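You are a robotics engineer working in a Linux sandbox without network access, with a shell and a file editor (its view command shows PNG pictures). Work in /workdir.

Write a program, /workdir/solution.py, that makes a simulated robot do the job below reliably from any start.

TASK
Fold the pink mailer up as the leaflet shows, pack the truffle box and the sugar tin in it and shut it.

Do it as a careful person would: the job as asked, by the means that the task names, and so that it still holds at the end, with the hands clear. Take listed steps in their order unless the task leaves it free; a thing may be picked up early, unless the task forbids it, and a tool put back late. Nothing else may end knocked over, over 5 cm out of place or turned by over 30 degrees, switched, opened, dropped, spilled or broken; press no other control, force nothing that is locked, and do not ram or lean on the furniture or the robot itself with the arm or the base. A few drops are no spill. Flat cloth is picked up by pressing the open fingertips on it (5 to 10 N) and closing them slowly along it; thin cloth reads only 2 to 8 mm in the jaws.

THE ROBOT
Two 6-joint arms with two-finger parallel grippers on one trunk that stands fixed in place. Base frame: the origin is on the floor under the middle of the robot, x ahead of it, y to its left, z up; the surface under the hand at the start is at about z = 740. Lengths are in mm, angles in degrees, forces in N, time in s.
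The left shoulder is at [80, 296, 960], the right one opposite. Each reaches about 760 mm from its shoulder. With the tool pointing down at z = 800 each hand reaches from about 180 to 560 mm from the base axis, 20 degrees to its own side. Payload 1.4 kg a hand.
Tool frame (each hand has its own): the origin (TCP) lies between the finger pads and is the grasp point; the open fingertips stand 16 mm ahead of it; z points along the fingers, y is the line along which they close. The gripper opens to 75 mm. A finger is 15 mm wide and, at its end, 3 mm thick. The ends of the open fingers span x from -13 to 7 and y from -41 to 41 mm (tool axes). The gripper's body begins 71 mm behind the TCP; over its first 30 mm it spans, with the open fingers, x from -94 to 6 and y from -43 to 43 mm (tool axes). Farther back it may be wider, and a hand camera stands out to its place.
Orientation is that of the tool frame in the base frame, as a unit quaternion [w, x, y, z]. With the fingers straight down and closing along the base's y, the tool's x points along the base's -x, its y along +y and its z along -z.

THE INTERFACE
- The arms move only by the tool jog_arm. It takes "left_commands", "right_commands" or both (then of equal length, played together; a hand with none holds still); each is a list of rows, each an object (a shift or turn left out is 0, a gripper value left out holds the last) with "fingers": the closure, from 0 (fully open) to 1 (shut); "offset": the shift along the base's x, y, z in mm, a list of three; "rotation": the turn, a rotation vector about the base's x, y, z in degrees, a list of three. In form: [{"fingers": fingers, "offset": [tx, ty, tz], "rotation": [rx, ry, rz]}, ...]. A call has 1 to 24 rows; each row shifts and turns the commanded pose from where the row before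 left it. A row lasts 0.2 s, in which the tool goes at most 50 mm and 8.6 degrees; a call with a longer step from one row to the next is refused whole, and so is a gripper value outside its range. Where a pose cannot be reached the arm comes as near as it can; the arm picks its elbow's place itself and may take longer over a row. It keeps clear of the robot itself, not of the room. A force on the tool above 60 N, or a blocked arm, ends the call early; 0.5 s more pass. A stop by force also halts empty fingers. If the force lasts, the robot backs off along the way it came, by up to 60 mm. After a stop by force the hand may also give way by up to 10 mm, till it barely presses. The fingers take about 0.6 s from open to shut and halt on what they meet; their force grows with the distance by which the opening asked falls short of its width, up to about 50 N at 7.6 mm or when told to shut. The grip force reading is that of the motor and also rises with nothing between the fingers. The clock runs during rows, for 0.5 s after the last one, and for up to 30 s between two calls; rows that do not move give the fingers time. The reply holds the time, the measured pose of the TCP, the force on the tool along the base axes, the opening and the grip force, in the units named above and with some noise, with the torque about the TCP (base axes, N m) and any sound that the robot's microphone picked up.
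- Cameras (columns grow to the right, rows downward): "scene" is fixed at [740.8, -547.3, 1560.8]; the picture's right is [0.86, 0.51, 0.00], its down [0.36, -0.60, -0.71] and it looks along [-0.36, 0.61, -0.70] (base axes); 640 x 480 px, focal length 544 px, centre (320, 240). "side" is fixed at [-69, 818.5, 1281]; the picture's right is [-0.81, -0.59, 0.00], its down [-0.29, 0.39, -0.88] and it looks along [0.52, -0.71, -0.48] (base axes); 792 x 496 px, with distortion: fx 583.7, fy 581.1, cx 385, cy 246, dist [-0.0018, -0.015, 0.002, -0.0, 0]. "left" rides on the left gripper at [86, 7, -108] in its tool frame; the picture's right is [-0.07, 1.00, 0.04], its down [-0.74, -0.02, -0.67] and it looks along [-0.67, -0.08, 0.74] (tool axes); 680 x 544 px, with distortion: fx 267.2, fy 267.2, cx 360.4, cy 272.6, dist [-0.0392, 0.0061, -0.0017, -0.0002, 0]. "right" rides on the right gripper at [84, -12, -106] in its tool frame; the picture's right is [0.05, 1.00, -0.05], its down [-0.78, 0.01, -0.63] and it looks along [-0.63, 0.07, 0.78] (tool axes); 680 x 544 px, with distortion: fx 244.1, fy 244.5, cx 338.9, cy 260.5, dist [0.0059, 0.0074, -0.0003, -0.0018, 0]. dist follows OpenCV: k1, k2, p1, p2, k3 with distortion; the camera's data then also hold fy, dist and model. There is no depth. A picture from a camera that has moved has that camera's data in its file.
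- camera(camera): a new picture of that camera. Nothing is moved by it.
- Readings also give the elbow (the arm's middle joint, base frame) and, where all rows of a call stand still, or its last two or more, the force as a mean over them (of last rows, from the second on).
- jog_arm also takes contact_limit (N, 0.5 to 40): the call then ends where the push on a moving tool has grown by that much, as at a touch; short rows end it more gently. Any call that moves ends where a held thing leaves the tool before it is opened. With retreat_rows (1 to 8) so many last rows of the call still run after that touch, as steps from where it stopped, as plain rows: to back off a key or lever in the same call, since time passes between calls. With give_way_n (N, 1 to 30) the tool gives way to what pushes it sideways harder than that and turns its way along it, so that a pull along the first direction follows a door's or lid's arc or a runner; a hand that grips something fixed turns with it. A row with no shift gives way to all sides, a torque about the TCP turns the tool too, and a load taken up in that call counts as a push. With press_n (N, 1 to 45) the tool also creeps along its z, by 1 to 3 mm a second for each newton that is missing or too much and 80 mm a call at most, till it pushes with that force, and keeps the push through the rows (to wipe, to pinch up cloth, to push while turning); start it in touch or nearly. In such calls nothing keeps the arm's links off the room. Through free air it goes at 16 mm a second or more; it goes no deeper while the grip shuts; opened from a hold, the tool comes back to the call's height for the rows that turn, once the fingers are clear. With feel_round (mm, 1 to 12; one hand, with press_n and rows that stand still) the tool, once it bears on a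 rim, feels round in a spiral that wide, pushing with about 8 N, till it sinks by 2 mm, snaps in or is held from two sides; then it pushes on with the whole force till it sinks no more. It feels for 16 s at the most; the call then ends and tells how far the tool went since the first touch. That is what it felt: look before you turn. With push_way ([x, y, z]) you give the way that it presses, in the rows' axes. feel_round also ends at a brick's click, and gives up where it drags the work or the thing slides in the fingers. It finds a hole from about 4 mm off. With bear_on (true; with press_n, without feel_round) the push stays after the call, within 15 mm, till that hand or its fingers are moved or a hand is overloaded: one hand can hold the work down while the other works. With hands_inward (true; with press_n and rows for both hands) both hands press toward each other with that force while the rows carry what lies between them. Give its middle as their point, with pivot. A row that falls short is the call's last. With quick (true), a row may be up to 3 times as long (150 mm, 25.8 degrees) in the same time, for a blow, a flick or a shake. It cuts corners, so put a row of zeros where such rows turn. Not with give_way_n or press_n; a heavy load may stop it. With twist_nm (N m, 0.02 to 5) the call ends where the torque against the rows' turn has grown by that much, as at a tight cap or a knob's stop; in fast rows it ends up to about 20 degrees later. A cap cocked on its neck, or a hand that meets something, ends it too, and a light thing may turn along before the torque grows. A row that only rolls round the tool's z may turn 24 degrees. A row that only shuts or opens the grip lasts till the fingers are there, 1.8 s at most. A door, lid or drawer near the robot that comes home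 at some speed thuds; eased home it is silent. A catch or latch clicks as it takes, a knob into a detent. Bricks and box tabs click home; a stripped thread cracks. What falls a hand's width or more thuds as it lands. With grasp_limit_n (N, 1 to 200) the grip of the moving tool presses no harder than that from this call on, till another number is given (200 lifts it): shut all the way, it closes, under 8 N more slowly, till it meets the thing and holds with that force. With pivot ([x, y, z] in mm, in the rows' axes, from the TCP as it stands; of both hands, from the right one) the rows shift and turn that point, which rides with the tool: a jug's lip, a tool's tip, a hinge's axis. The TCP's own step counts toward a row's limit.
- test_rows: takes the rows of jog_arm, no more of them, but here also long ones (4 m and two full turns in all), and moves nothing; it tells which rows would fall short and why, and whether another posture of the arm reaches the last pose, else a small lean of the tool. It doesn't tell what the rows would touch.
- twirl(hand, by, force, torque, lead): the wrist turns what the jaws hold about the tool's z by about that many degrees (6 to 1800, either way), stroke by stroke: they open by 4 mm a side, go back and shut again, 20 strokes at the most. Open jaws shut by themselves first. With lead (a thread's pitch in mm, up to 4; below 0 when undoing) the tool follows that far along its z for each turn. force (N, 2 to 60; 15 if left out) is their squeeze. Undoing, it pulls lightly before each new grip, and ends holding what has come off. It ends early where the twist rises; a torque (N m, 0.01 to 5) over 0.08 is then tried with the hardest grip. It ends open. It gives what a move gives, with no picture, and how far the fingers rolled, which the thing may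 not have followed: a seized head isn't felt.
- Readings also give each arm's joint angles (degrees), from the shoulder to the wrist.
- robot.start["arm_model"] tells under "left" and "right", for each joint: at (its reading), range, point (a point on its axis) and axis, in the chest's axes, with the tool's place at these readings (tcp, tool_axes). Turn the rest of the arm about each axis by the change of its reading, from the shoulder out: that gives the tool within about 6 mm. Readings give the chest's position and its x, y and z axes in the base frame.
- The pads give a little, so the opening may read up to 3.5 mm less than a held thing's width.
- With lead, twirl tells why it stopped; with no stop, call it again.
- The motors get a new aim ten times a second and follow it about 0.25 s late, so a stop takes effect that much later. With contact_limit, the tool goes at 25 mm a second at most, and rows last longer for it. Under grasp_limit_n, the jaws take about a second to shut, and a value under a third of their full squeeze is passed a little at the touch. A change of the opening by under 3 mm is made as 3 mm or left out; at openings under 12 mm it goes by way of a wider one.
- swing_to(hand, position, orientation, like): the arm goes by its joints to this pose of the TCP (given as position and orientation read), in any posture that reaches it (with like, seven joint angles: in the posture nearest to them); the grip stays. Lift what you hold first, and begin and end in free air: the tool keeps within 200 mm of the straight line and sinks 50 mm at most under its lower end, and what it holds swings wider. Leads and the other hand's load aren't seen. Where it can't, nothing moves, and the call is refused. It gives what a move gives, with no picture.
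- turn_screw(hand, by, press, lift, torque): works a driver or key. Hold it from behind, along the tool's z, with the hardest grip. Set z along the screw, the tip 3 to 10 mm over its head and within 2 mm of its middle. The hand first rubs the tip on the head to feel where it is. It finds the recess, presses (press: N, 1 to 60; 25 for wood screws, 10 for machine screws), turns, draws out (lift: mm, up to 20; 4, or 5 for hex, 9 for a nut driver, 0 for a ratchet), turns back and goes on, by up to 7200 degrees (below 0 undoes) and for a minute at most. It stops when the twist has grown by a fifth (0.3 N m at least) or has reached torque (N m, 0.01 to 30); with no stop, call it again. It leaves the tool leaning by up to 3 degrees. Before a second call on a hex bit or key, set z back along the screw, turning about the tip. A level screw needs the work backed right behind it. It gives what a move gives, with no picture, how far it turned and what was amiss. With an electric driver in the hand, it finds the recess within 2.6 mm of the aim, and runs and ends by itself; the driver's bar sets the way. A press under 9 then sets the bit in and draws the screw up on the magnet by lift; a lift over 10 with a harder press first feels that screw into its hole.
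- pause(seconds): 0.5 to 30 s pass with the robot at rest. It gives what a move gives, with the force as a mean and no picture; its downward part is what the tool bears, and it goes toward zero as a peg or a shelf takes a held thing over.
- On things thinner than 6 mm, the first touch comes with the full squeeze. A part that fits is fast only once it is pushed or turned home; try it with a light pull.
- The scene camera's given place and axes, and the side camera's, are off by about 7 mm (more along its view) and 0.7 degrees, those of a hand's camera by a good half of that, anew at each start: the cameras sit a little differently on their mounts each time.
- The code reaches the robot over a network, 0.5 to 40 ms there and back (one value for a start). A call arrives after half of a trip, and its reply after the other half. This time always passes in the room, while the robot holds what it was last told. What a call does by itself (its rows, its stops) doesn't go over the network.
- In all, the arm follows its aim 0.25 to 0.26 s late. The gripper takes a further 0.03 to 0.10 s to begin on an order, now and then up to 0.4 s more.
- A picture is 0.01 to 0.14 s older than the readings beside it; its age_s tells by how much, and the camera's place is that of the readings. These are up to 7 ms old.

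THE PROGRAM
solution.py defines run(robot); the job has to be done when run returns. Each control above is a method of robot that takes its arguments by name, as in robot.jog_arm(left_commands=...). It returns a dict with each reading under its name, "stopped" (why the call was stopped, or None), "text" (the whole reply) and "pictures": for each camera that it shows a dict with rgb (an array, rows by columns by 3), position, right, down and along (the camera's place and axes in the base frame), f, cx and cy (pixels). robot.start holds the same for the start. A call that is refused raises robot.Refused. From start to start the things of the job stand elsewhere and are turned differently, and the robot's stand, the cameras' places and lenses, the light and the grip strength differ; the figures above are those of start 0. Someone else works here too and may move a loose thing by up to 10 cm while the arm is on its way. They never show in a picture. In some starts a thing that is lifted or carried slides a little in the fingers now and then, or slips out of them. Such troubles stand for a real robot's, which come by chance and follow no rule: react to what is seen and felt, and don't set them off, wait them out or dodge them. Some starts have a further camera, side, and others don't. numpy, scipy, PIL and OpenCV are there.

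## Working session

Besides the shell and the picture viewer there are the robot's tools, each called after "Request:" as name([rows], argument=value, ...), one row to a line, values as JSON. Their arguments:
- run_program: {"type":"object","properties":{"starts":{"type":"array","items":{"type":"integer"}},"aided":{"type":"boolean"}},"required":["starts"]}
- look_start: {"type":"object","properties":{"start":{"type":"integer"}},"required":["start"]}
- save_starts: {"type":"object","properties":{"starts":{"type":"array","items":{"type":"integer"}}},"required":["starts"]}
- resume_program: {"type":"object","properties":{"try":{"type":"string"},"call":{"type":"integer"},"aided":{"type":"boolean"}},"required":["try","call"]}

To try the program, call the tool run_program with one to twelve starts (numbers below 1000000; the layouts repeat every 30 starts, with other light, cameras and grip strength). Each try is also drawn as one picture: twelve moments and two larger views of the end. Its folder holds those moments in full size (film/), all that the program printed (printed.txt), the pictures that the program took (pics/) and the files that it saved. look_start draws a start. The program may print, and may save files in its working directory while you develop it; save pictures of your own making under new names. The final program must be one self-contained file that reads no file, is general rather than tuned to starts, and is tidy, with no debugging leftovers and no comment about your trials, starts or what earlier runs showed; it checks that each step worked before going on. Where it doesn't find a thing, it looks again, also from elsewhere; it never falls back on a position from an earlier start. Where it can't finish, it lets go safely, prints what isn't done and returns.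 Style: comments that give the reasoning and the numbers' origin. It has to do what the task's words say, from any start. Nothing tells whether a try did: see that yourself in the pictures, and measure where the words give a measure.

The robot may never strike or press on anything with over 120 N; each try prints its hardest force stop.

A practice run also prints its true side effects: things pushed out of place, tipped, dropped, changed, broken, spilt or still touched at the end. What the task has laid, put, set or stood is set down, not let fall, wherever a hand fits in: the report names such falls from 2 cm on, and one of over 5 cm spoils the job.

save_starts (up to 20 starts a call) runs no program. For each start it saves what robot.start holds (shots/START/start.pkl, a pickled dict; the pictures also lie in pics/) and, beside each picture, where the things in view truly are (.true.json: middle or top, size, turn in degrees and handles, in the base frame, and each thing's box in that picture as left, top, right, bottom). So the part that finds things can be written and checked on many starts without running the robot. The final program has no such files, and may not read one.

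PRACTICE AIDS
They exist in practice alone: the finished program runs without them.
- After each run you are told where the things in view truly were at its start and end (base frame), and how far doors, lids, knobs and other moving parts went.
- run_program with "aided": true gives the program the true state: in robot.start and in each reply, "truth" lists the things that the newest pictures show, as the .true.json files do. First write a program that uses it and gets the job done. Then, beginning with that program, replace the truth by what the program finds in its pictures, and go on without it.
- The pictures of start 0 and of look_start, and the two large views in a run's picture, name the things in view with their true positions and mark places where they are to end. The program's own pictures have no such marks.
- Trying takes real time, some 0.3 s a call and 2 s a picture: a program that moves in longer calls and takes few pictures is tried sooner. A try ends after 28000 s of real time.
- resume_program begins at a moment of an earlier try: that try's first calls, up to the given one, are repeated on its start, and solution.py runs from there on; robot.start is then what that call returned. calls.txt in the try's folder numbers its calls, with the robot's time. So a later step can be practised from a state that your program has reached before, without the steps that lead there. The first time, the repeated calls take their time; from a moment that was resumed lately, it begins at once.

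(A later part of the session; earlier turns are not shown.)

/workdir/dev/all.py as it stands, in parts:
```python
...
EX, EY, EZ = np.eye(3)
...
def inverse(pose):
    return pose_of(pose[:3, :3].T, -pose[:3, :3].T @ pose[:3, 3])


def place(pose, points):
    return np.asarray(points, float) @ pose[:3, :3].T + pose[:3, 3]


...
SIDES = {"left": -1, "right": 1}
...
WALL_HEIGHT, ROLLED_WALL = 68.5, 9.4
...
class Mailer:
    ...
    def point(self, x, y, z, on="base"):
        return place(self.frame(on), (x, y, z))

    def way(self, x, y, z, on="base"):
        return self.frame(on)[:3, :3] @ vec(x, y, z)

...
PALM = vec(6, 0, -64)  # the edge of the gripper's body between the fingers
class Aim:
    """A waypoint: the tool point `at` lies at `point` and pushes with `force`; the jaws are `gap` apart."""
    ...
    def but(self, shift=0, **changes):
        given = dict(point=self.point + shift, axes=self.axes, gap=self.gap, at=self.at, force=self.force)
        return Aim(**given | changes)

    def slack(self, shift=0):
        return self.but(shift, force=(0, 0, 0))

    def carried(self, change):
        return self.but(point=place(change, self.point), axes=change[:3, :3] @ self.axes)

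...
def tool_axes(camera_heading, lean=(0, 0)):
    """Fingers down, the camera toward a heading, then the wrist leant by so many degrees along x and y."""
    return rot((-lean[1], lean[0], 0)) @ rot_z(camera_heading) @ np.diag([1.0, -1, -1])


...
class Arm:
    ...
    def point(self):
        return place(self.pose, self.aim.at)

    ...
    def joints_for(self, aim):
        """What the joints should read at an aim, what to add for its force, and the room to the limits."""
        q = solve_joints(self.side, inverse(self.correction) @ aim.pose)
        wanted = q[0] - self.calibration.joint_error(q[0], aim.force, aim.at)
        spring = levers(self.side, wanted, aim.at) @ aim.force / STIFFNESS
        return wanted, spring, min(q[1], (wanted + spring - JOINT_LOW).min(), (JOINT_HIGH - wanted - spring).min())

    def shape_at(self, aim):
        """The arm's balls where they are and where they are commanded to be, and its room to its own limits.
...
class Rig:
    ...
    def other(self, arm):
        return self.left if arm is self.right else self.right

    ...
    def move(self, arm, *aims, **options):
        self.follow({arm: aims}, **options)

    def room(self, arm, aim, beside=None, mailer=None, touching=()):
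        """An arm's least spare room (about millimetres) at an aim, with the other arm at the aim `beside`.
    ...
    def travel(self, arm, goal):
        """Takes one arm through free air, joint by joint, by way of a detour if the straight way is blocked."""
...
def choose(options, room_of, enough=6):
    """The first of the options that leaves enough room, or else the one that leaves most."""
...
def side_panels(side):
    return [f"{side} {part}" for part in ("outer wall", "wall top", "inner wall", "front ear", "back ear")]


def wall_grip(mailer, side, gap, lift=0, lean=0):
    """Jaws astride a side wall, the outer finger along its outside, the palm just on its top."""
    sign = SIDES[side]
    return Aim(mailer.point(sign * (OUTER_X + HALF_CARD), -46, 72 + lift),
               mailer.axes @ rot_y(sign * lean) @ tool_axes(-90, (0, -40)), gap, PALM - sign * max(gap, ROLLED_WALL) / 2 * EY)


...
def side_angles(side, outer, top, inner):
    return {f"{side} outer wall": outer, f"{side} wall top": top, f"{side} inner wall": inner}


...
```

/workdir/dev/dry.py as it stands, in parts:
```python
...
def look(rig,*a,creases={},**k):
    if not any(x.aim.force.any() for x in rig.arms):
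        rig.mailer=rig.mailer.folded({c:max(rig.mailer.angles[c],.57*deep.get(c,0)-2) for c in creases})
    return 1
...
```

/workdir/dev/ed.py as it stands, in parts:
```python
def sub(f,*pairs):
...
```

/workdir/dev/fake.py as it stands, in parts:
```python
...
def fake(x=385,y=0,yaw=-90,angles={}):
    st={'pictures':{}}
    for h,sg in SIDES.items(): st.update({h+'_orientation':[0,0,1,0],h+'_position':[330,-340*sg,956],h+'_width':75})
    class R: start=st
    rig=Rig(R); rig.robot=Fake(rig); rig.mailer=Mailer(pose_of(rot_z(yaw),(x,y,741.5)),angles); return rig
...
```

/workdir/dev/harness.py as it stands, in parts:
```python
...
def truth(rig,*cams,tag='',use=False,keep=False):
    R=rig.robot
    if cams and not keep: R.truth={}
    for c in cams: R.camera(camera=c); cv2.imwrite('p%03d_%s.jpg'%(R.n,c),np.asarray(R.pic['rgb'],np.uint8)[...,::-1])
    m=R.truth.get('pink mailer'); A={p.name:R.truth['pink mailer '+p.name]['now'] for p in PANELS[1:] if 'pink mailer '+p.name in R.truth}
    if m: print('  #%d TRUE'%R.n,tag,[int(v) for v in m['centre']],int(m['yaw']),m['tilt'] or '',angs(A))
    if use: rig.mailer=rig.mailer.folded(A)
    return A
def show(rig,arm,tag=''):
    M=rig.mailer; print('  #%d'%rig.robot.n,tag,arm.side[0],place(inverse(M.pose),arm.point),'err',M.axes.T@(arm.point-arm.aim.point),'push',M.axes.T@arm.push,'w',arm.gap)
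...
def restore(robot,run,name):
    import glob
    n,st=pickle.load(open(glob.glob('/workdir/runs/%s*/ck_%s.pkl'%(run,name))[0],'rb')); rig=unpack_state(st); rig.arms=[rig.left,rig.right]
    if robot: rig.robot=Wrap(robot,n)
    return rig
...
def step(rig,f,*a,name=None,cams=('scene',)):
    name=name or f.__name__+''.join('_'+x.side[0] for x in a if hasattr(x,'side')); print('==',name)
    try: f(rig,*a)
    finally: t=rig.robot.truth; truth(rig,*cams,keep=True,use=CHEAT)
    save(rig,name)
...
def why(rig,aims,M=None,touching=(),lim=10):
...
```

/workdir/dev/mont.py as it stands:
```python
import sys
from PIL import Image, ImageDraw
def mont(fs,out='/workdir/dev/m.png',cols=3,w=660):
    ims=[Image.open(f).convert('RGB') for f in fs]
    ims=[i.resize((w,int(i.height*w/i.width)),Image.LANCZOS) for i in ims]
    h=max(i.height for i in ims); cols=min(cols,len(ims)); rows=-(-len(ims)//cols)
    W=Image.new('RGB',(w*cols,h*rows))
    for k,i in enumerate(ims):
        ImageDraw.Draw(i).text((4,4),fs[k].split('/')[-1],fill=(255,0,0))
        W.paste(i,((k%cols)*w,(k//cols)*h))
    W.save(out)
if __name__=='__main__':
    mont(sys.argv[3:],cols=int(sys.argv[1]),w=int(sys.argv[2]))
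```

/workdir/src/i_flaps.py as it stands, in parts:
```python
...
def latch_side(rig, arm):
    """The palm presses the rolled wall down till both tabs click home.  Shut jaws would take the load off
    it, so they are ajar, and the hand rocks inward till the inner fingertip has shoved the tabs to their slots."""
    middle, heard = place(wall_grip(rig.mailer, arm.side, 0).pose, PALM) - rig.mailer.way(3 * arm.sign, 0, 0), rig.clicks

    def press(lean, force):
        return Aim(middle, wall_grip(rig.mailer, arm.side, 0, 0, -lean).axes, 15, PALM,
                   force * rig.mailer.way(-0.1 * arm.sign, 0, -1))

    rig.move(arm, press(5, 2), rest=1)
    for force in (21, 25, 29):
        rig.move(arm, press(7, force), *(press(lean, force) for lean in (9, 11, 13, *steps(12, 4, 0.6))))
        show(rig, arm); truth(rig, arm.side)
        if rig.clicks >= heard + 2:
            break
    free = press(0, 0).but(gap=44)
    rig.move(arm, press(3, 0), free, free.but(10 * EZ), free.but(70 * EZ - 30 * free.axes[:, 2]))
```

```bash
cd /workdir; cat dev/harness.py dev/e.py dev/dry.py dev/fake.py dev/use.py dev/ed.py dev/mk.sh
```

```text
# ---- development harness (not part of the final program) ----
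import pickle, os, time, traceback
np.set_printoptions(precision=1,suppress=True,linewidth=200)
SHORT={p.name:''.join(w[0] for w in p.name.split()) for p in PANELS}
class Wrap:
    def __init__(s,robot,n=0): s.r=robot; s.start=robot.start; s.n=n; s.truth={}; s.pics=[]; s.t=0
    def __getattr__(s,k):
        def f(**kw):
            s.n+=1; r=getattr(s.r,k)(**kw); s.t=r.get('t',s.t)
            if k=='camera': s.truth.update({t['name']:t for t in r.get('truth') or []}); s.pic=r['pictures'][kw['camera']]
            for l in r['text'].split('\n'):
                if not l.startswith(('left_','right_','chest','t:')): open('texts.txt','a').write('%d %s\n'%(s.n,l[:300]))
                if re.search('sound|short|click|heard|thud|microph',l): print('  #%d'%s.n,l[:200])
            return r
        return f
QUIET=()
FMT='%s=%.0f'
def angs(d): return ' '.join(FMT%(SHORT[k],v) for k,v in d.items() if abs(v)>.7 and SHORT[k] not in QUIET)
def truth(rig,*cams,tag='',use=False,keep=False):
    R=rig.robot
    if cams and not keep: R.truth={}
    for c in cams: R.camera(camera=c); cv2.imwrite('p%03d_%s.jpg'%(R.n,c),np.asarray(R.pic['rgb'],np.uint8)[...,::-1])
    m=R.truth.get('pink mailer'); A={p.name:R.truth['pink mailer '+p.name]['now'] for p in PANELS[1:] if 'pink mailer '+p.name in R.truth}
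    if m: print('  #%d TRUE'%R.n,tag,[int(v) for v in m['centre']],int(m['yaw']),m['tilt'] or '',angs(A))
    if use: rig.mailer=rig.mailer.folded(A)
    return A
def show(rig,arm,tag=''):
    M=rig.mailer; print('  #%d'%rig.robot.n,tag,arm.side[0],place(inverse(M.pose),arm.point),'err',M.axes.T@(arm.point-arm.aim.point),'push',M.axes.T@arm.push,'w',arm.gap)
_look=look
def look(rig,*arms,**kw):
    R=rig.robot; R.truth={}; guess=rig.mailer; got=[]; v0=rig.view
    def view(arm):
        v=v0(arm); got.append(({**R.pic,'rgb':cv2.imencode('.png',np.asarray(R.pic['rgb'],np.uint8))[1]},arm.side,v.pose,v.anchor,np.packbits(v.hidden)))
        if CHEAT: rig.mailer=rig.mailer.folded({p.name:R.truth['pink mailer '+p.name]['now'] for p in PANELS[1:] if 'pink mailer '+p.name in R.truth})
        return v
    rig.view=view
    try: r=_look(rig,*arms,**kw)
    finally:
        del rig.view
        pickle.dump(dict(views=got,pose=guess.pose,angles=guess.angles,kw=kw,truth=R.truth,out=(rig.mailer.pose,rig.mailer.angles)),open('look%03d.pkl'%R.n,'wb'))
    M=rig.mailer
    if VERBOSE:
        print('  #%d look'%R.n,''.join(a.side[0] for a in arms),'%.2f'%r,M.middle[:2],'%.1f'%heading(M.axes[:,0]),angs({k:M.angles[k] for k in kw.get('creases') or {}}),'corr',*[place(a.correction@inverse(a.calibration.root),a.point)-a.point for a in arms]); truth(rig)
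    return r
def pack_state(o):
    if isinstance(o,(list,tuple)): return type(o)(pack_state(x) for x in o)
    if isinstance(o,dict): return {k:pack_state(v) for k,v in o.items()}
    if type(o).__name__ in globals() and hasattr(o,'__dict__'): return {'__cls':type(o).__name__,**{k:pack_state(v) for k,v in o.__dict__.items() if k not in('robot','arms','shapes')}}
    return o
def unpack_state(o):
    if isinstance(o,(list,tuple)): return type(o)(unpack_state(x) for x in o)
    if isinstance(o,dict):
        d={k:unpack_state(v) for k,v in o.items() if k!='__cls'}
        if '__cls' not in o: return d
        x=object.__new__(globals()[o['__cls']]); x.__dict__.update(d)
        if o['__cls']=='Aim': x.shapes={}
        if o['__cls']=='Mailer': x.__init__(x.pose,x.angles)
        return x
    return o
def save(rig,name):
    pickle.dump((rig.robot.n,pack_state(rig)),open('ck_%s.pkl'%name,'wb')); print('CK',name,'call',rig.robot.n,'t %.0f'%rig.robot.t)
def restore(robot,run,name):
    import glob
    n,st=pickle.load(open(glob.glob('/workdir/runs/%s*/ck_%s.pkl'%(run,name))[0],'rb')); rig=unpack_state(st); rig.arms=[rig.left,rig.right]
    if robot: rig.robot=Wrap(robot,n)
    return rig
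CHEAT=False; VERBOSE=True
def debug(*a): print('  ',*[{k:v for k,v in x.items() if isinstance(v,(int,float,str))} if isinstance(x,dict) else x for x in a])
def step(rig,f,*a,name=None,cams=('scene',)):
    name=name or f.__name__+''.join('_'+x.side[0] for x in a if hasattr(x,'side')); print('==',name)
    try: f(rig,*a)
    finally: t=rig.robot.truth; truth(rig,*cams,keep=True,use=CHEAT)
    save(rig,name)
def bname(i):
    n=len(FINGER_BALLS)
    if i<FINGERS: return 'f(%d,%d)'%(FINGER_BALLS[i%n,0],FINGER_BALLS[i%n,2])
    if i<GRIPPER: return 'h(%d,%d)'%(HAND_BALLS[i-FINGERS,0],HAND_BALLS[i-FINGERS,2])
    return 'link%d'%(i-len(RADII))
def why(rig,aims,M=None,touching=(),lim=10):
    M=M or rig.mailer; out=[]; sh=[a.shape_at(b) for a,b in aims.items()]
    for (c,told,own),al,(a,aim) in zip(sh,(touching,()),aims.items()):
        s=a.side[0]; w=a.joints_for(aim); out+=[(own,s+' own %s'%np.round(w[0]+w[1]).astype(int))]
        d=(c[:,2]-RADII)[FINGERS:]-rig.table-8; out+=[(d.min(),s+' table '+bname(d.argmin()+FINGERS))]
        for p in PANELS:
            d=M.distance(c,[n for n in PANEL if n!=p.name])-RADII; d[FINGERS:]-=3; d[:FINGERS]*=2
            if p.name in [*M.lying(),*al]: d[:FINGERS]=99
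            out+=[(d.min(),s+' %s %s'%(SHORT[p.name],bname(d.argmin())))]
    if len(sh)==2:
        for k in (0,1):
            d=cdist(sh[0][k],sh[1][k])-RADII-RADII[:,None]-(3,22)[k]
            if k: d[:GRIPPER,:GRIPPER]=99
            i,j=np.unravel_index(d.argmin(),d.shape); out+=[(d.min(),'arms %s %s'%(bname(i),bname(j)))]
    return '; '.join('%.0f %s'%o for o in sorted(out)[:3] if o[0]<lim)
def whys(rig,arm,stroke,touching,hold=None,lim=8):
    last=None
    for i,(aim,st) in enumerate(stroke):
        w=why(rig,{arm:aim,**({rig.other(arm):hold} if hold else {})},st,touching,lim)
        if w and w!=last: print(' ',i,w)
        last=w
def explain(room,option):
    import sys
    f=sys._getframe(2).f_locals; print('   room %.0f'%room)
    if 'holder' not in f: return
    rig,arm=f['rig'],f['arm']
    if option is None: return
    plan,_,above,hold=option; W=[(why(rig,{arm:aim,rig.other(arm):braced(hold,aim)},st,f['touching'],6),i) for i,(aim,st) in enumerate(plan(rig.mailer))]
    W+=[(why(rig,{arm:aim,rig.other(arm):above},st,f['touching'],6),'above') for aim,st in coarse_first(plan(rig.mailer))[:2]]
    W=[(w,str(i)) for w,i in W]
    print('  ',min(((int(w.split()[0]),i,w) for w,i in W if w),default='')[1:],place(inverse(rig.mailer.pose),hold.point)[:2],rig.mailer.axes.T@hold.axes[:,2]*10)
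def explain_travel(rig,arm,best,a,b):
    if best[1] is None: return print('   travel: none',a,b)
    o=rig.other(arm); r=[rig.room(arm,x,o.aim) for x in best[1]]; i=int(np.argmin(r))
    print('   travel %s %.0f ends %.0f %.0f at %d/%d'%(arm.side[0],best[0],a,b,i,len(r)),why(rig,{arm:best[1][i],o:o.aim},None,(),max(r[i]+3,3)))
def run(robot):
    try: main(robot)
    except Exception as e: print('FAIL',repr(e),[(f.name,f.lineno) for f in traceback.extract_tb(e.__traceback__)][2:]); raise SystemExit(1)
CHUNK=0
_work=work
def work(rig,arm,*aims,**o):
    if len(aims)<10 or not CHUNK: return _work(rig,arm,*aims,**o)
    for i in range(0,len(aims),CHUNK):
        _work(rig,arm,*aims[i:i+CHUNK],**o); show(rig,arm); truth(rig,arm.side,*CAMS)
CAMS=()
CHEAT=True; VERBOSE=False
QUIET="rfe rbe lfe lbe".split()
def main(robot):
    rig=restore(robot,'066_start21','roll_side_r'); L,R=rig.arms; M=rig.mailer
    step(rig,latch_side,R)
    assert rig.clicks; step(rig,let_go,L)
    step(rig,roll_side,L)
    step(rig,latch_side,L)
    step(rig,let_go,R)
"dry run of e.py with the kinematic stand-in; flaps take the rest angle that their deepest planned fold gives"
from fake import *
G=use.__dict__
exec(open('e.py').read(),G)
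def rest(robot,run,name):
    rig=restore(None,run,name); rig.robot=Fake(rig); return rig
su=G['set_up']; deep={}
def set_up(rig,arm,plans,touching,*a,**k):
    plans=list(plans); deep.clear()
    for n in PANEL.keys()-{"base"}: deep[n]=max(s.angles[n] for _,s in plans[0](rig.mailer))
    return su(rig,arm,plans,touching,*a,**k)
def look(rig,*a,creases={},**k):
    if not any(x.aim.force.any() for x in rig.arms):
        rig.mailer=rig.mailer.folded({c:max(rig.mailer.angles[c],.57*deep.get(c,0)-2) for c in creases})
    return 1
G.update(restore=rest,set_up=set_up,look=look,save=lambda rig,n:print('   calls',rig.robot.n))
t=time.time()
try: G['run'](None)
except SystemExit: pass
print('%.0f s'%(time.time()-t))
"kinematic stand-in for the robot, to try planning offline"
from use import *
import use
class Fake:
    def __init__(s,rig): s.rig=rig; s.n=0; s.t=0; s.truth={}; s.rows=0
    def pause(s,**k): s.n+=1
    def jog_arm(s,**kw):
        s.n+=1; s.rows+=max(len(v) for k,v in kw.items() if 'commands' in k); r={'stopped':None,'text':''}
        for a in s.rig.arms:
            T=tool_pose(a.side,a.wanted); q=Rotation.from_matrix(T[:3,:3]).as_quat(); r[a.side+'_orientation']=[q[3],*q[:3]]; r[a.side+'_position']=T[:3,3]; r[a.side+'_width']=max(a.told_gap,2)
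        return r
def fake(x=385,y=0,yaw=-90,angles={}):
    st={'pictures':{}}
    for h,sg in SIDES.items(): st.update({h+'_orientation':[0,0,1,0],h+'_position':[330,-340*sg,956],h+'_width':75})
    class R: start=st
    rig=Rig(R); rig.robot=Fake(rig); rig.mailer=Mailer(pose_of(rot_z(yaw),(x,y,741.5)),angles); return rig
use.look=lambda *a,**k:1; use.show=use.truth=lambda *a,**k:None
import glob,pickle,json,sys,time
exec(compile(''.join(open(f).read() for f in sorted(glob.glob('/workdir/src/*.py'))),'/workdir/dev/all.py','exec'))
open('/workdir/dev/all.py','w').write(''.join(open(f).read() for f in sorted(glob.glob('/workdir/src/*.py'))))
np.set_printoptions(precision=1,suppress=True,linewidth=200)
def things(s):
    T={}
    for f in sorted(glob.glob(f'/workdir/shots/{s}/pics/*.true.json')):
        for t in json.load(open(f))['things']: T[t['name']]=t
    return T
def start(s): return pickle.load(open(f'/workdir/shots/{s}/start.pkl','rb'))
def load(f):
    p=json.load(open(f.replace('.png','.json'))); p['rgb']=cv2.imread(f)[...,::-1].copy(); return p
def sheet(ims,cols,out='/workdir/dev/m.png'):
    h=max(i.shape[0] for i in ims); w=max(i.shape[1] for i in ims); S=np.zeros((h*-(-len(ims)//cols),w*cols,3),np.uint8)
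    for k,i in enumerate(ims): S[k//cols*h:,k%cols*w:][:i.shape[0],:i.shape[1]]=i if i.ndim==3 else i[...,None]
    cv2.imwrite(out,S[...,::-1])
exec(open('/workdir/dev/harness.py').read())
def sub(f,*pairs):
    import glob
    f=glob.glob('/workdir/src/%s*'%f)[0] if '/' not in f else f; s=open(f).read()
    for a,b in zip(pairs[::2],pairs[1::2]):
        if isinstance(a,tuple):
            i=s.index(a[0]); j=s.index(a[1],i) if a[1] else len(s); s=s[:i]+b+s[j:]
        else:
            assert s.count(a)==1,(s.count(a),a); s=s.replace(a,b)
    open(f,'w').write(s)
#!/bin/bash
cd /workdir; cat src/*.py dev/harness.py dev/e.py > solution.py; python -m py_compile solution.py
```

```bash
cd /workdir/dev; cat > /tmp/p.py <<'EOF'
from ed import sub
sub('i_','for force in (21, 25, 29):','for force in (21, 25):')
open('/workdir/src/i_flaps.py','a').write('''

def seat_side(rig, arm):
    """Both fingertips press the wall's top flat, one over each tab."""
    middle = rig.mailer.point(86 * arm.sign, 0, WALL_HEIGHT)
    options = (Aim(middle, rig.mailer.axes @ tool_axes(90 - (90 + turn) * arm.sign, (6 * arm.sign, -lean)), 36, force=-20 * EZ)
               for turn in (0, 12) for lean in (0, 3))
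    press = choose(options, lambda aim: [rig.room(arm, aim, rig.other(arm).aim, touching=side_panels(arm.side))])
    rig.travel(arm, press.slack(35 * EZ))
    before = rig.mailer
    look(rig, arm)
    press = press.carried(rig.mailer.pose @ inverse(before.pose))
    rig.move(arm, press.slack(3 * EZ), press.but(force=-3 * EZ), speed=10)
    show(rig, arm); truth(rig, arm.side)
    rig.move(arm, press, speed=12, rest=3)
    show(rig, arm); truth(rig, arm.side)
    rig.move(arm, press.slack(), press.slack(35 * EZ))
''')
EOF
python /tmp/p.py
cat > e.py <<'EOF'
CHEAT=True; VERBOSE=False
QUIET="rfe rbe lfe lbe".split()
def main(robot):
    rig=restore(robot,'070_start21','roll_side_l'); L,R=rig.arms; M=rig.mailer
    step(rig,latch_side,L)
    step(rig,let_go,R)
    step(rig,seat_side,L)
    step(rig,seat_side,R)
EOF
python dry.py; ./mk.sh
```

```text
== latch_side_l
   calls 5
== let_go_r
   calls 6
FAIL NameError("name 'seat_side' is not defined") []
0 sTraceback (most recent call last):
  File "/tmp/p.py", line 1, in <module>
    from ed import sub
ModuleNotFoundError: No module named 'ed'
```

```bash
cd /workdir/dev; grep -c seat_side ../src/i_flaps.py; PYTHONPATH=. python /tmp/p.py; grep -c "def seat_side" ../src/i_flaps.py; python dry.py; ./mk.sh
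```

```text
0
1
== latch_side_l
   calls 4
== let_go_r
   calls 5
== seat_side_l
   room -1
   calls 10
== seat_side_r
   room -15
FAIL Trouble('the hands find no room') [('step', 71), ('seat_side', 1387), ('choose', 972)]
1 s
```

```bash
cd /workdir/dev; cat > /tmp/t.py <<'EOF'
from fake import *
A={'front wall':88,'back wall':88}
for s in SIDES: A|=side_angles(s,90,90,90)|{s+' front ear':90,s+' back ear':90}
for x in (381,405):
  rig=fake(x,0,-90,A)
  for arm in rig.arms:
    for out in (0,6,12,20):
      middle = rig.mailer.point(86 * arm.sign, 0, WALL_HEIGHT)
      a=Aim(middle, rig.mailer.axes @ tool_axes(90 - 90 * arm.sign, (out * arm.sign, 0)), 36, force=-20 * EZ)
      print(x,arm.side,out,why(rig,{arm:a},None,side_panels(arm.side),20))
EOF
PYTHONPATH=. python /tmp/t.py
```

```text
Traceback (most recent call last):
  File "/tmp/t.py", line 1, in <module>
    from fake import *
  File "/workdir/dev/fake.py", line 2, in <module>
    from use import *
  File "/workdir/dev/use.py", line 2, in <module>
    exec(compile(''.join(open(f).read() for f in sorted(glob.glob('/workdir/src/*.py'))),'/workdir/dev/all.py','exec'))
    ~~~~^^^^^^^^^^^^^^^^^^^^^^^^^^^^^^^^^^^^^^^^^^^^^^^^^^^^^^^^^^^^^^^^^^^^^^^^^^^^^^^^^^^^^^^^^^^^^^^^^^^^^^^^^^^^^^^
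  File "/workdir/dev/all.py", line 7, in <module>
    import cv2
ModuleNotFoundError: No module named 'cv2'
```

```bash
cd /workdir/dev; echo $PYTHONPATH; cp /tmp/t.py t.py; python t.py
```

```text
381 left 0 -21 l tf link-1; 17 l l h(-82,-68); 17 l llw h(-6,-68)
381 left 6 -16 l tf link-1; 17 l llw h(-6,-68); 17 l l h(-15,-68)
381 left 12 -11 l tf link-1; 17 l llw h(-6,-68); 17 l l h(-25,-68)
381 left 20 -6 l tf link-1; 17 l llw h(-6,-68); 17 l l h(-34,-68)
381 right 0 -21 r tf link-1; 17 r l h(-82,-68); 17 r rlw h(-6,-68)
381 right 6 -16 r tf link-1; 17 r rlw h(-6,-68); 17 r l h(-15,-68)
381 right 12 -11 r tf link-1; 17 r rlw h(-6,-68); 17 r l h(-25,-68)
381 right 20 -6 r tf link-1; 17 r rlw h(-6,-68); 17 r l h(-34,-68)
405 left 0 -22 l tf link-1; 17 l l h(-82,-68); 17 l llw h(-6,-68)
405 left 6 -17 l tf link-1; 17 l llw h(-6,-68); 17 l l h(-15,-68)
405 left 12 -12 l tf link-1; 17 l llw h(-6,-68); 17 l l h(-25,-68)
405 left 20 -6 l tf link-1; 17 l llw h(-6,-68); 17 l l h(-34,-68)
405 right 0 -22 r tf link-1; 17 r l h(-82,-68); 17 r rlw h(-6,-68)
405 right 6 -17 r tf link-1; 17 r rlw h(-6,-68); 17 r l h(-15,-68)
405 right 12 -12 r tf link-1; 17 r rlw h(-6,-68); 17 r l h(-25,-68)
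405 right 20 -6 r tf link-1; 17 r rlw h(-6,-68); 17 r l h(-34,-68)
```

```bash
cd /workdir/dev; cat > p.py <<'EOF'
from ed import sub
sub('i_','"""Both fingertips press the wall\'s top flat, one over each tab."""','"""The fingertips press the wall\'s top flat."""',
 ('    options = (Aim(middle, rig.mailer.axes @ tool_axes(90 - (90','    press = choose(options'),
 '''    options = (Aim(middle, rig.mailer.axes @ tool_axes(90 - 90 * arm.sign, (6 * arm.sign, -lean)), 0, force=-20 * EZ)
               for lean in (12, 18, 24, 30))
''')
EOF
python p.py; python dry.py; ./mk.sh
```

```text
== latch_side_l
   calls 4
== let_go_r
   calls 5
== seat_side_l
   calls 10
== seat_side_r
   room -21
FAIL Trouble('the hands find no room') [('step', 71), ('seat_side', 1387), ('choose', 972)]
1 s
```

Request:
resume_program(try="070_start21", call=293, aided=true)

```text
start 21: the program crashed; ended at 603 s after 19 calls; force stops 0; side effects: none; picture: runs/071_start21/film.png
truly, at the start (base frame, mm): pink mailer middle [382.0, 38.0, 747.0], turned -86.0 degrees; truffle box middle [544.0, 301.0, 755.0], turned 23.0 degrees; pink mailer inside top [386.0, 38.0, 748.0], turned -86.0 degrees; sugar tin middle [346.0, -356.0, 754.0], turned 160.0 degrees; pink mailer right front ear middle [300.0, -85.0, 747.0], turned to -0.0 degrees (shut 90.0, open 0.0); pink mailer right wall top middle [394.0, -126.0, 746.0], turned to 0.0 degrees (shut 90.0, open 0.0); pink mailer right outer wall middle [392.0, -89.0, 747.0], turned to -0.0 degrees (shut 90.0, open 0.0); pink mailer right inner wall middle [397.0, -162.0, 746.0], turned to 0.0 degrees (shut 90.0, open 0.0); copper post middle [259.0, 445.0, 776.0], turned 49.0 degrees; copper post middle [250.0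, 502.0, 776.0], turned -23.0 degrees; copper post middle [292.0, 380.0, 776.0], turned -50.0 degrees; pink mailer front wall middle [290.0, 30.0, 747.0], turned to 0.0 degrees (shut 90.0, open 0.0); copper post middle [254.0, 605.0, 776.0], turned -49.0 degrees; pink mailer right back ear middle [482.0, -71.0, 747.0], turned to -0.0 degrees (shut 90.0, open 0.0); pink mailer back wall middle [474.0, 45.0, 747.0], turned to 0.0 degrees (shut 90.0, open 0.0); napkin holder middle [477.0, 493.0, 760.0], turned -79.0 degrees
truly, at the end (base frame, mm): pink mailer middle [384.0, 36.0, 746.0], turned -86.0 degrees; truffle box middle [544.0, 301.0, 755.0], turned 23.0 degrees; pink mailer inside top [388.0, 37.0, 748.0], turned -86.0 degrees; sugar tin middle [346.0, -356.0, 754.0], turned 160.0 degrees; pink mailer left inner wall middle [376.0, 141.0, 817.0], turned to 72.5 degrees (shut 90.0, open 0.0); pink mailer right wall top middle [391.0, -54.0, 814.0], turned to 79.3 degrees (shut 90.0, open 0.0); pink mailer left lid wing middle [442.0, 148.0, 871.0], turned to 0.2 degrees (shut 90.0, open 0.0); pink mailer left wall top middle [374.0, 172.0, 802.0], turned to 36.6 degrees (shut 90.0, open 0.0); pink mailer right inner wall middle [391.0, -50.0, 782.0], turned to 100.0 degrees (shut 90.0, open 0.0); pink mailer right lid wing middle [458.0, -65.0, 871.0], turned to 0.6 degrees (shut 90.0, open 0.0); pink mailer right front ear middle [358.0, -56.0, 779.0], turned to 89.5 degrees (shut 90.0, open 0.0); pink mailer right outer wall middle [391.0, -57.0, 780.0], turned to 89.7 degrees (shut 90.0, open 0.0); pink mailer left front ear middle [344.0, 124.0, 779.0], turned to 87.7 degrees (shut 90.0, open 0.0); pink mailer left back ear middle [412.0, 128.0, 780.0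], turned to 91.2 degrees (shut 90.0, open 0.0); pink mailer left outer wall middle [375.0, 150.0, 773.0], turned to 50.8 degrees (shut 90.0, open 0.0); pink mailer right back ear middle [425.0, -51.0, 780.0], turned to 89.6 degrees (shut 90.0, open 0.0)
truly, parts that move: pink mailer right front ear turns from 90 (shut) to 0 (open) degrees: -0 at the start, -0 to 90 on the way, 89.5 at the end; pink mailer right wall top turns from 90 (shut) to 0 (open) degrees: 0 at the start, 0 to 80.9 on the way, 79.3 at the end; pink mailer right outer wall turns from 90 (shut) to 0 (open) degrees: -0 at the start, -0 to 90.5 on the way, 89.7 at the end; pink mailer right inner wall turns from 90 (shut) to 0 (open) degrees: 0 at the start, 0 to 124.9 on the way, 100 at the end; pink mailer front wall turns from 90 (shut) to 0 (open) degrees: 0 at the start, 0 to 88.4 on the way, 88.4 at the end; pink mailer right back ear turns from 90 (shut) to 0 (open) degrees: -0 at the start, -0 to 90 on the way, 89.6 at the end; pink mailer back wall turns from 90 (shut) to 0 (open) degrees: 0 at the start, 0 to 86.9 on the way, 86.9 at the end; pink mailer left back ear turns from 90 (shut) to 0 (open) degrees: 90.4 at the start, 88.4 to 91.2 on the way, 91.2 at the end
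== latch_side_l
  #295  l [-81.3 -44.1  71.8] err [ 5.8  1.9 -0.2] push [ -0.   -2.3 -15.9] w 15.0
  #296 TRUE  [384, 36, 746] -86  fw=88 bw=87 low=90 lwt=59 liw=115 row=90 rwt=81 riw=100
  #297  l [-80.1 -42.7  71.5] err [ 7.   3.3 -0.5] push [  0.4  -2.4 -19.3] w 14.5
  #298 TRUE  [384, 36, 746] -86  fw=88 bw=87 low=90 lwt=70 liw=105 row=90 rwt=81 riw=100
  #300 TRUE  [384, 36, 747] -86  fw=88 bw=87 low=52 lwt=39 liw=72 row=90 rwt=81 riw=100
CK latch_side_l call 300 t 587
== let_go_r
  #302 TRUE  [384, 36, 746] -86  fw=88 bw=87 low=52 lwt=39 liw=72 row=90 rwt=79 riw=100
CK let_go_r call 302 t 590
== seat_side_l
  #306  l [-86.2  -0.8  68.6] err [-0.2 -0.8  0.1] push [-0.  -0.1 -3.1] w 0.0
  #307 TRUE  [384, 36, 746] -86  low=50 lwt=40 liw=80 row=90 rwt=79 riw=100
  #308  l [-84.4  -0.1  67.4] err [ 1.6 -0.1 -1.1] push [ -0.1  -0.4 -19.5] w 0.0
  #309 TRUE  [384, 36, 746] -86  low=51 lwt=37 liw=83 row=90 rwt=79 riw=100
  #311 TRUE  [384, 36, 746] -86  low=51 lwt=37 liw=72 row=90 rwt=79 riw=100
CK seat_side_l call 311 t 603
== seat_side_r
   room -20
  #312 TRUE  [384, 36, 746] -86  low=51 lwt=37 liw=72 row=90 rwt=79 riw=100
FAIL Trouble('the hands find no room') [('step', 1467), ('seat_side', 1387), ('choose', 972)]
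```

```bash
cd /workdir/dev; cat > p.py <<'EOF'
from ed import sub
sub('i_','force * rig.mailer.way(-0.1 * arm.sign, 0, -1))','force * rig.mailer.way(-0.05 * arm.sign, 0.15, -1))',
 'for force in (21, 25):','for force in (34, 42):',
 ('\n\ndef seat_side',''),'')
EOF
python p.py
cat > e.py <<'EOF'
CHEAT=True; VERBOSE=False
QUIET="rfe rbe lfe lbe".split()
def main(robot):
    rig=restore(robot,'066_start21','roll_side_r'); L,R=rig.arms; M=rig.mailer
    step(rig,latch_side,R)
    assert rig.clicks; step(rig,let_go,L)
    step(rig,roll_side,L)
    step(rig,latch_side,L)
    step(rig,let_go,R)
EOF
cat > t.py <<'EOF'
from fake import *
A={'front wall':88,'back wall':88}
for s in SIDES: A|=side_angles(s,90,90,90)|{s+' front ear':90,s+' back ear':90}
for x in (381,405):
  rig=fake(x,0,-90,A)
  arm=rig.left
  for F,fw in ((25,0),(29,0),(34,.15),(42,.15),(42,.2)):
      middle=place(wall_grip(rig.mailer, arm.side, 0).pose, PALM) - rig.mailer.way(3 * arm.sign, 0, 0)
      for lean in (4,13):
        a=Aim(middle, wall_grip(rig.mailer, arm.side, 0, 0, -lean).axes, 15, PALM, F * rig.mailer.way(-0.05 * arm.sign, fw, -1))
        print(x,F,fw,lean,'%.0f'%arm.shape_at(a)[2],arm.joints_for(a)[1])
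EOF
python t.py; ./mk.sh
```

```text
381 25 0 4 0 [-0.2  5.7  3.3  6.3 -3.5 -0.9]
381 25 0 13 8 [-0.2  5.7  3.1  3.7 -5.3 -2. ]
381 29 0 4 -8 [-0.3  6.6  3.8  7.1 -4.1 -1.1]
381 29 0 13 0 [-0.3  6.6  3.6  4.2 -6.1 -2.3]
381 34 0.15 4 2 [ 0.4  7.3  3.4  4.8 -3.  -1.2]
381 34 0.15 13 10 [ 0.4  7.4  3.2  1.4 -5.4 -2.6]
381 42 0.15 4 -10 [ 0.5  9.   4.2  5.6 -3.7 -1.5]
381 42 0.15 13 -0 [ 0.5  9.1  4.   1.6 -6.6 -3.2]
381 42 0.2 4 -2 [ 0.9  8.9  3.8  4.2 -3.  -1.5]
381 42 0.2 13 8 [ 0.9  8.9  3.6  0.3 -6.  -3.2]
405 25 0 4 20 [-0.3  6.   3.5  6.6 -3.4 -0.9]
405 25 0 13 27 [-0.3  6.   3.3  4.2 -5.2 -2. ]
405 29 0 4 11 [-0.3  7.   4.   7.6 -4.  -1.1]
405 29 0 13 19 [-0.3  7.   3.8  4.8 -6.  -2.3]
405 34 0.15 4 21 [ 0.4  7.8  3.6  5.1 -3.  -1.2]
405 34 0.15 13 29 [ 0.4  7.8  3.5  2.  -5.5 -2.6]
405 42 0.15 4 8 [ 0.5  9.6  4.4  6.  -3.7 -1.5]
405 42 0.15 13 18 [ 0.5  9.6  4.2  2.2 -6.7 -3.2]
405 42 0.2 4 16 [ 0.8  9.4  4.   4.6 -3.1 -1.5]
405 42 0.2 13 26 [ 0.8  9.5  3.8  0.9 -6.1 -3.2]
```

Request:
resume_program(try="066_start21", call=275, aided=true)

```text
start 21: the program crashed; ended at 554 s after 7 calls; force stops 0; side effects: gift left back ear is still touched; picture: runs/072_start21/film.png
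truly, at the start (base frame, mm): pink mailer middle [382.0, 38.0, 747.0], turned -86.0 degrees; truffle box middle [544.0, 301.0, 755.0], turned 23.0 degrees; pink mailer inside top [386.0, 38.0, 748.0], turned -86.0 degrees; sugar tin middle [346.0, -356.0, 754.0], turned 160.0 degrees; pink mailer right front ear middle [300.0, -85.0, 747.0], turned to -0.0 degrees (shut 90.0, open 0.0); pink mailer right wall top middle [394.0, -126.0, 746.0], turned to 0.0 degrees (shut 90.0, open 0.0); pink mailer right outer wall middle [392.0, -89.0, 747.0], turned to -0.0 degrees (shut 90.0, open 0.0); pink mailer right inner wall middle [397.0, -162.0, 746.0], turned to 0.0 degrees (shut 90.0, open 0.0); copper post middle [259.0, 445.0, 776.0], turned 49.0 degrees; copper post middle [250.0, 502.0, 776.0], turned -23.0 degrees; copper post middle [292.0, 380.0, 776.0], turned -50.0 degrees; pink mailer front wall middle [290.0, 30.0, 747.0], turned to 0.0 degrees (shut 90.0, open 0.0); copper post middle [254.0, 605.0, 776.0], turned -49.0 degrees; pink mailer right back ear middle [482.0, -71.0, 747.0], turned to -0.0 degrees (shut 90.0, open 0.0); pink mailer back wall middle [474.0, 45.0, 747.0], turned to 0.0 degrees (shut 90.0, open 0.0); napkin holder middle [477.0, 493.0, 760.0], turned -79.0 degrees
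truly, at the end (base frame, mm): pink mailer middle [381.0, 38.0, 746.0], turned -86.0 degrees; truffle box middle [544.0, 301.0, 755.0], turned 23.0 degrees; sugar tin middle [346.0, -356.0, 754.0], turned 160.0 degrees; pink mailer left back ear middle [409.0, 130.0, 780.0], turned to 90.5 degrees (shut 90.0, open 0.0); pink mailer left outer wall middle [372.0, 153.0, 772.0], turned to 49.0 degrees (shut 90.0, open 0.0); pink mailer left front ear middle [339.0, 126.0, 780.0], turned to 87.7 degrees (shut 90.0, open 0.0); pink mailer left wall top middle [370.0, 177.0, 800.0], turned to 4.2 degrees (shut 90.0, open 0.0); pink mailer right inner wall middle [389.0, -65.0, 815.0], turned to 72.1 degrees (shut 90.0, open 0.0); pink mailer left inner wall middle [369.0, 185.0, 835.0], turned to 25.9 degrees (shut 90.0, open 0.0); pink mailer right wall top middle [391.0, -96.0, 803.0], turned to 39.7 degrees (shut 90.0, open 0.0); pink mailer right front ear middle [353.0, -55.0, 780.0], turned to 88.3 degrees (shut 90.0, open 0.0); pink mailer right lid wing middle [457.0, -63.0, 871.0], turned to 0.6 degrees (shut 90.0, open 0.0); pink mailer left lid wing middle [440.0, 150.0, 871.0], turned to 0.2 degrees (shut 90.0, open 0.0); pink mailer right outer wall middle [390.0, -76.0, 773.0], turned to 51.7 degrees (shut 90.0, open 0.0); pink mailer right back ear middle [423.0, -50.0, 780.0], turned to 88.3 degrees (shut 90.0, open 0.0); pink mailer back wall middle [442.0, 43.0, 780.0], turned to 86.0 degrees (shut 90.0, open 0.0)
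truly, parts that move: pink mailer right front ear turns from 90 (shut) to 0 (open) degrees: -0 at the start, -0 to 90 on the way, 88.3 at the end; pink mailer right wall top turns from 90 (shut) to 0 (open) degrees: 0 at the start, 0 to 69.8 on the way, 39.7 at the end; pink mailer right outer wall turns from 90 (shut) to 0 (open) degrees: -0 at the start, -0 to 90.5 on the way, 51.7 at the end; pink mailer right inner wall turns from 90 (shut) to 0 (open) degrees: 0 at the start, 0 to 124.9 on the way, 72.1 at the end; pink mailer front wall turns from 90 (shut) to 0 (open) degrees: 0 at the start, 0 to 87 on the way, 86.9 at the end; pink mailer right back ear turns from 90 (shut) to 0 (open) degrees: -0 at the start, -0 to 90 on the way, 88.3 at the end; pink mailer back wall turns from 90 (shut) to 0 (open) degrees: 0 at the start, 0 to 86 on the way, 86 at the end; pink mailer left back ear turns from 90 (shut) to 0 (open) degrees: 90.4 at the start, 90.2 to 90.5 on the way, 90.5 at the end
== latch_side_r
  #277  r [ 85.2 -41.6  70.6] err [-1.9  4.4 -1.4] push [ -1.2   2.1 -30.1] w 14.6
  #278 TRUE  [381, 38, 746] -85  fw=87 bw=86 low=49 lwt=4 liw=26 row=90 rwt=70 riw=109
  #279  r [ 86.1 -40.4  70.8] err [-1.   5.6 -1.2] push [ -2.2   3.4 -39. ] w 14.2
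  #280 TRUE  [381, 38, 746] -85  fw=87 bw=86 low=49 lwt=4 liw=26 row=90 rwt=70 riw=109
  #282 TRUE  [381, 38, 746] -86  fw=87 bw=86 low=49 lwt=4 liw=26 row=52 rwt=40 riw=72
CK latch_side_r call 282 t 554
FAIL AssertionError() []
```

```bash
cd /workdir/dev; cat > p.py <<'EOF'
from ed import sub
sub('i_',('    for force in (34, 42):','        if rig.clicks >= heard'),
'''    for lean, force in ((6, 30), (10, 34), (3, 38), (13, 26)):
        rig.move(arm, press(lean, force), rest=1)
        show(rig, arm); truth(rig, arm.side)
        rig.move(arm, press(lean, force).but(gap=0), rest=2)
        show(rig, arm); truth(rig, arm.side)
        rig.move(arm, press(lean, force), rest=2)
        show(rig, arm); truth(rig, arm.side)
''')
EOF
python p.py; sed -i "1a FMT='%s=%.1f'" e.py; ./mk.sh
```

```text
(no output)
```

Request:
resume_program(try="066_start21", call=275, aided=true)

```text
start 21: the program crashed; ended at 562 s after 28 calls; force stops 0; side effects: gift left back ear is still touched; picture: runs/073_start21/film.png
truly, at the start (base frame, mm): pink mailer middle [382.0, 38.0, 747.0], turned -86.0 degrees; truffle box middle [544.0, 301.0, 755.0], turned 23.0 degrees; pink mailer inside top [386.0, 38.0, 748.0], turned -86.0 degrees; sugar tin middle [346.0, -356.0, 754.0], turned 160.0 degrees; pink mailer right front ear middle [300.0, -85.0, 747.0], turned to -0.0 degrees (shut 90.0, open 0.0); pink mailer right wall top middle [394.0, -126.0, 746.0], turned to 0.0 degrees (shut 90.0, open 0.0); pink mailer right outer wall middle [392.0, -89.0, 747.0], turned to -0.0 degrees (shut 90.0, open 0.0); pink mailer right inner wall middle [397.0, -162.0, 746.0], turned to 0.0 degrees (shut 90.0, open 0.0); copper post middle [259.0, 445.0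, 776.0], turned 49.0 degrees; copper post middle [250.0, 502.0, 776.0], turned -23.0 degrees; copper post middle [292.0, 380.0, 776.0], turned -50.0 degrees; pink mailer front wall middle [290.0, 30.0, 747.0], turned to 0.0 degrees (shut 90.0, open 0.0); copper post middle [254.0, 605.0, 776.0], turned -49.0 degrees; pink mailer right back ear middle [482.0, -71.0, 747.0], turned to -0.0 degrees (shut 90.0, open 0.0); pink mailer back wall middle [474.0, 45.0, 747.0], turned to 0.0 degrees (shut 90.0, open 0.0); napkin holder middle [477.0, 493.0, 760.0], turned -79.0 degrees
truly, at the end (base frame, mm): pink mailer middle [382.0, 39.0, 746.0], turned -86.0 degrees; truffle box middle [544.0, 301.0, 755.0], turned 23.0 degrees; sugar tin middle [346.0, -356.0, 754.0], turned 160.0 degrees; pink mailer left back ear middle [410.0, 131.0, 780.0], turned to 90.8 degrees (shut 90.0, open 0.0); pink mailer left outer wall middle [373.0, 154.0, 772.0], turned to 48.6 degrees (shut 90.0, open 0.0); pink mailer left front ear middle [341.0, 127.0, 780.0], turned to 87.6 degrees (shut 90.0, open 0.0); pink mailer left wall top middle [371.0, 178.0, 800.0], turned to 4.2 degrees (shut 90.0, open 0.0); pink mailer right inner wall middle [390.0, -64.0, 815.0], turned to 72.1 degrees (shut 90.0, open 0.0); pink mailer left inner wall middle [371.0, 186.0, 835.0], turned to 25.9 degrees (shut 90.0, open 0.0); pink mailer right wall top middle [393.0, -95.0, 803.0], turned to 40.1 degrees (shut 90.0, open 0.0); pink mailer right front ear middle [355.0, -54.0, 780.0], turned to 88.3 degrees (shut 90.0, open 0.0); pink mailer right lid wing middle [458.0, -63.0, 871.0], turned to 0.6 degrees (shut 90.0, open 0.0); pink mailer right outer wall middle [391.0, -75.0, 773.0], turned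 to 51.8 degrees (shut 90.0, open 0.0); pink mailer left lid wing middle [442.0, 151.0, 871.0], turned to 0.2 degrees (shut 90.0, open 0.0); pink mailer right back ear middle [424.0, -49.0, 780.0], turned to 88.4 degrees (shut 90.0, open 0.0); pink mailer back wall middle [443.0, 43.0, 780.0], turned to 85.9 degrees (shut 90.0, open 0.0)
truly, parts that move: pink mailer right front ear turns from 90 (shut) to 0 (open) degrees: -0 at the start, -0 to 92.2 on the way, 88.3 at the end; pink mailer right wall top turns from 90 (shut) to 0 (open) degrees: 0 at the start, 0 to 70.8 on the way, 40.1 at the end; pink mailer right outer wall turns from 90 (shut) to 0 (open) degrees: -0 at the start, -0 to 90.5 on the way, 51.8 at the end; pink mailer right inner wall turns from 90 (shut) to 0 (open) degrees: 0 at the start, 0 to 124.9 on the way, 72.1 at the end; pink mailer front wall turns from 90 (shut) to 0 (open) degrees: 0 at the start, 0 to 87 on the way, 86.9 at the end; pink mailer right back ear turns from 90 (shut) to 0 (open) degrees: -0 at the start, -0 to 92.1 on the way, 88.4 at the end; pink mailer back wall turns from 90 (shut) to 0 (open) degrees: 0 at the start, 0 to 86.1 on the way, 85.9 at the end; pink mailer left back ear turns from 90 (shut) to 0 (open) degrees: 90.4 at the start, 90.3 to 91.4 on the way, 90.8 at the end
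] err [-3.4  5.2  0.2] push [ -1.4   2.1 -27.8] w 13.7
  #278 TRUE  [381, 38, 746] -85  fw=87.0 bw=85.7 low=49.1 lwt=4.2 liw=25.9 row=90.4 rwt=66.8 riw=111.8
  #279  r [ 85.1 -41.3  70.7] err [-2.   4.7 -1.3] push [ -0.5   0.9 -25. ] w 9.7
  #280 TRUE  [381, 38, 746] -85  fw=87.0 bw=85.7 low=49.1 lwt=4.2 liw=25.9 row=90.4 rwt=67.8 riw=112.2
  #281  r [ 82.  -40.1  71.7] err [-5.1  5.9 -0.3] push [ -0.5   1.6 -25.8] w 17.2
  #282 TRUE  [381, 38, 746] -85  fw=86.9 bw=85.7 low=49.1 lwt=4.2 liw=25.9 row=90.5 rwt=70.8 riw=102.3
  #283  r [ 80.4 -41.1  70.5] err [-6.7  4.9 -1.5] push [  0.3   1.5 -27.1] w 17.8
  #284 TRUE  [381, 38, 746] -85  fw=86.9 bw=85.7 low=49.1 lwt=4.2 liw=25.9 row=90.5 rwt=70.7 riw=102.6
  #285  r [ 82.5 -41.3  70.9] err [-4.6  4.7 -1.1] push [  0.    1.6 -27.5] w 11.0
  #286 TRUE  [381, 39, 746] -85  fw=87.0 bw=85.8 low=48.9 lwt=4.2 liw=25.9 row=90.4 rwt=69.7 riw=110.3
  #287  r [ 82.5 -39.9  70.3] err [-4.6  6.1 -1.7] push [ -0.8   2.1 -28.8] w 14.6
  #288 TRUE  [381, 39, 746] -85  fw=86.9 bw=85.9 low=48.9 lwt=4.2 liw=25.9 row=90.4 rwt=68.7 riw=110.0
  #289  r [ 85.9 -40.2  70.5] err [-1.2  5.8 -1.5] push [ -1.7   2.5 -33.9] w 12.6
  #290 TRUE  [381, 39, 746] -85  fw=86.9 bw=85.9 low=48.9 lwt=4.2 liw=25.9 row=89.8 rwt=70.0 riw=108.7
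  #291  r [ 86.9 -40.8  70.7] err [-0.2  5.2 -1.3] push [ -1.7   2.4 -33.8] w 8.9
  #292 TRUE  [381, 39, 746] -85  fw=86.9 bw=85.9 low=48.7 lwt=4.2 liw=25.9 row=90.4 rwt=69.6 riw=110.5
  #293  r [ 85.5 -40.4  70.5] err [-1.6  5.6 -1.5] push [ -1.4   2.4 -33.4] w 15.1
  #294 TRUE  [381, 39, 746] -85  fw=86.9 bw=86.0 low=48.7 lwt=4.2 liw=25.9 row=89.9 rwt=69.8 riw=108.8
  #295  r [ 80.4 -39.2  73. ] err [-6.7  6.8  1. ] push [ -0.3   1.1 -22.7] w 16.1
  #296 TRUE  [381, 39, 746] -85  fw=86.9 bw=86.0 low=48.7 lwt=4.2 liw=25.9 row=90.4 rwt=70.2 riw=109.8
  #297  r [ 79.8 -39.9  73.4] err [-7.3  6.1  1.4] push [  0.4   0.9 -21.2] w 14.2
  #298 TRUE  [381, 39, 746] -85  fw=86.9 bw=86.0 low=48.7 lwt=4.2 liw=25.9 row=90.4 rwt=70.1 riw=110.0
  #299  r [ 80.  -38.8  73.3] err [-7.1  7.2  1.3] push [ -0.4   1.6 -23.1] w 16.4
  #300 TRUE  [381, 39, 746] -85  fw=86.9 bw=86.1 low=48.7 lwt=4.2 liw=25.9 row=90.4 rwt=70.2 riw=109.9
   stopped in row 4 (right hand): the held thing left the tool; the commanded pose is now the measured one [0.0, 0.2, 0.2] [0.1, 0.9, -0.3]
  #303 TRUE  [382, 39, 746] -86  fw=86.9 bw=85.9 low=48.6 lwt=4.2 liw=25.9 row=51.8 rwt=40.1 riw=72.1
CK latch_side_r call 303 t 562
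FAIL AssertionError() []
```

```bash
cd /workdir/dev; ls ../runs/073_start21 | head -40; python mont.py 2 680 ../runs/073_start21/p284_right.jpg ../runs/073_start21/p290_right.jpg ../runs/073_start21/p292_right.jpg ../runs/073_start21/p296_right.jpg; sed -n 275,300p ../runs/073_start21/calls.txt | cut -c1-250
```

```text
calls.txt
ck_latch_side_r.pkl
film
film.png
p278_right.jpg
p280_right.jpg
p282_right.jpg
p284_right.jpg
p286_right.jpg
p288_right.jpg
p290_right.jpg
p292_right.jpg
p294_right.jpg
p296_right.jpg
p298_right.jpg
p300_right.jpg
p303_scene.jpg
pics
printed.txt
solution.py
texts.txt
275 540.8 s camera
276 541.7 s jog_arm
277 543.8 s jog_arm
278 543.8 s camera
279 545.1 s jog_arm
280 545.2 s camera
281 546.5 s jog_arm
282 546.6 s camera
283 547.5 s jog_arm
284 547.5 s camera
285 548.7 s jog_arm
286 548.7 s camera
287 549.9 s jog_arm
288 549.9 s camera
289 550.9 s jog_arm
290 550.9 s camera
291 552.2 s jog_arm
292 552.3 s camera
293 553.6 s jog_arm
294 553.6 s camera
295 555.3 s jog_arm
296 555.3 s camera
297 556.5 s jog_arm
298 556.5 s camera
299 558.2 s jog_arm
300 558.2 s camera
```

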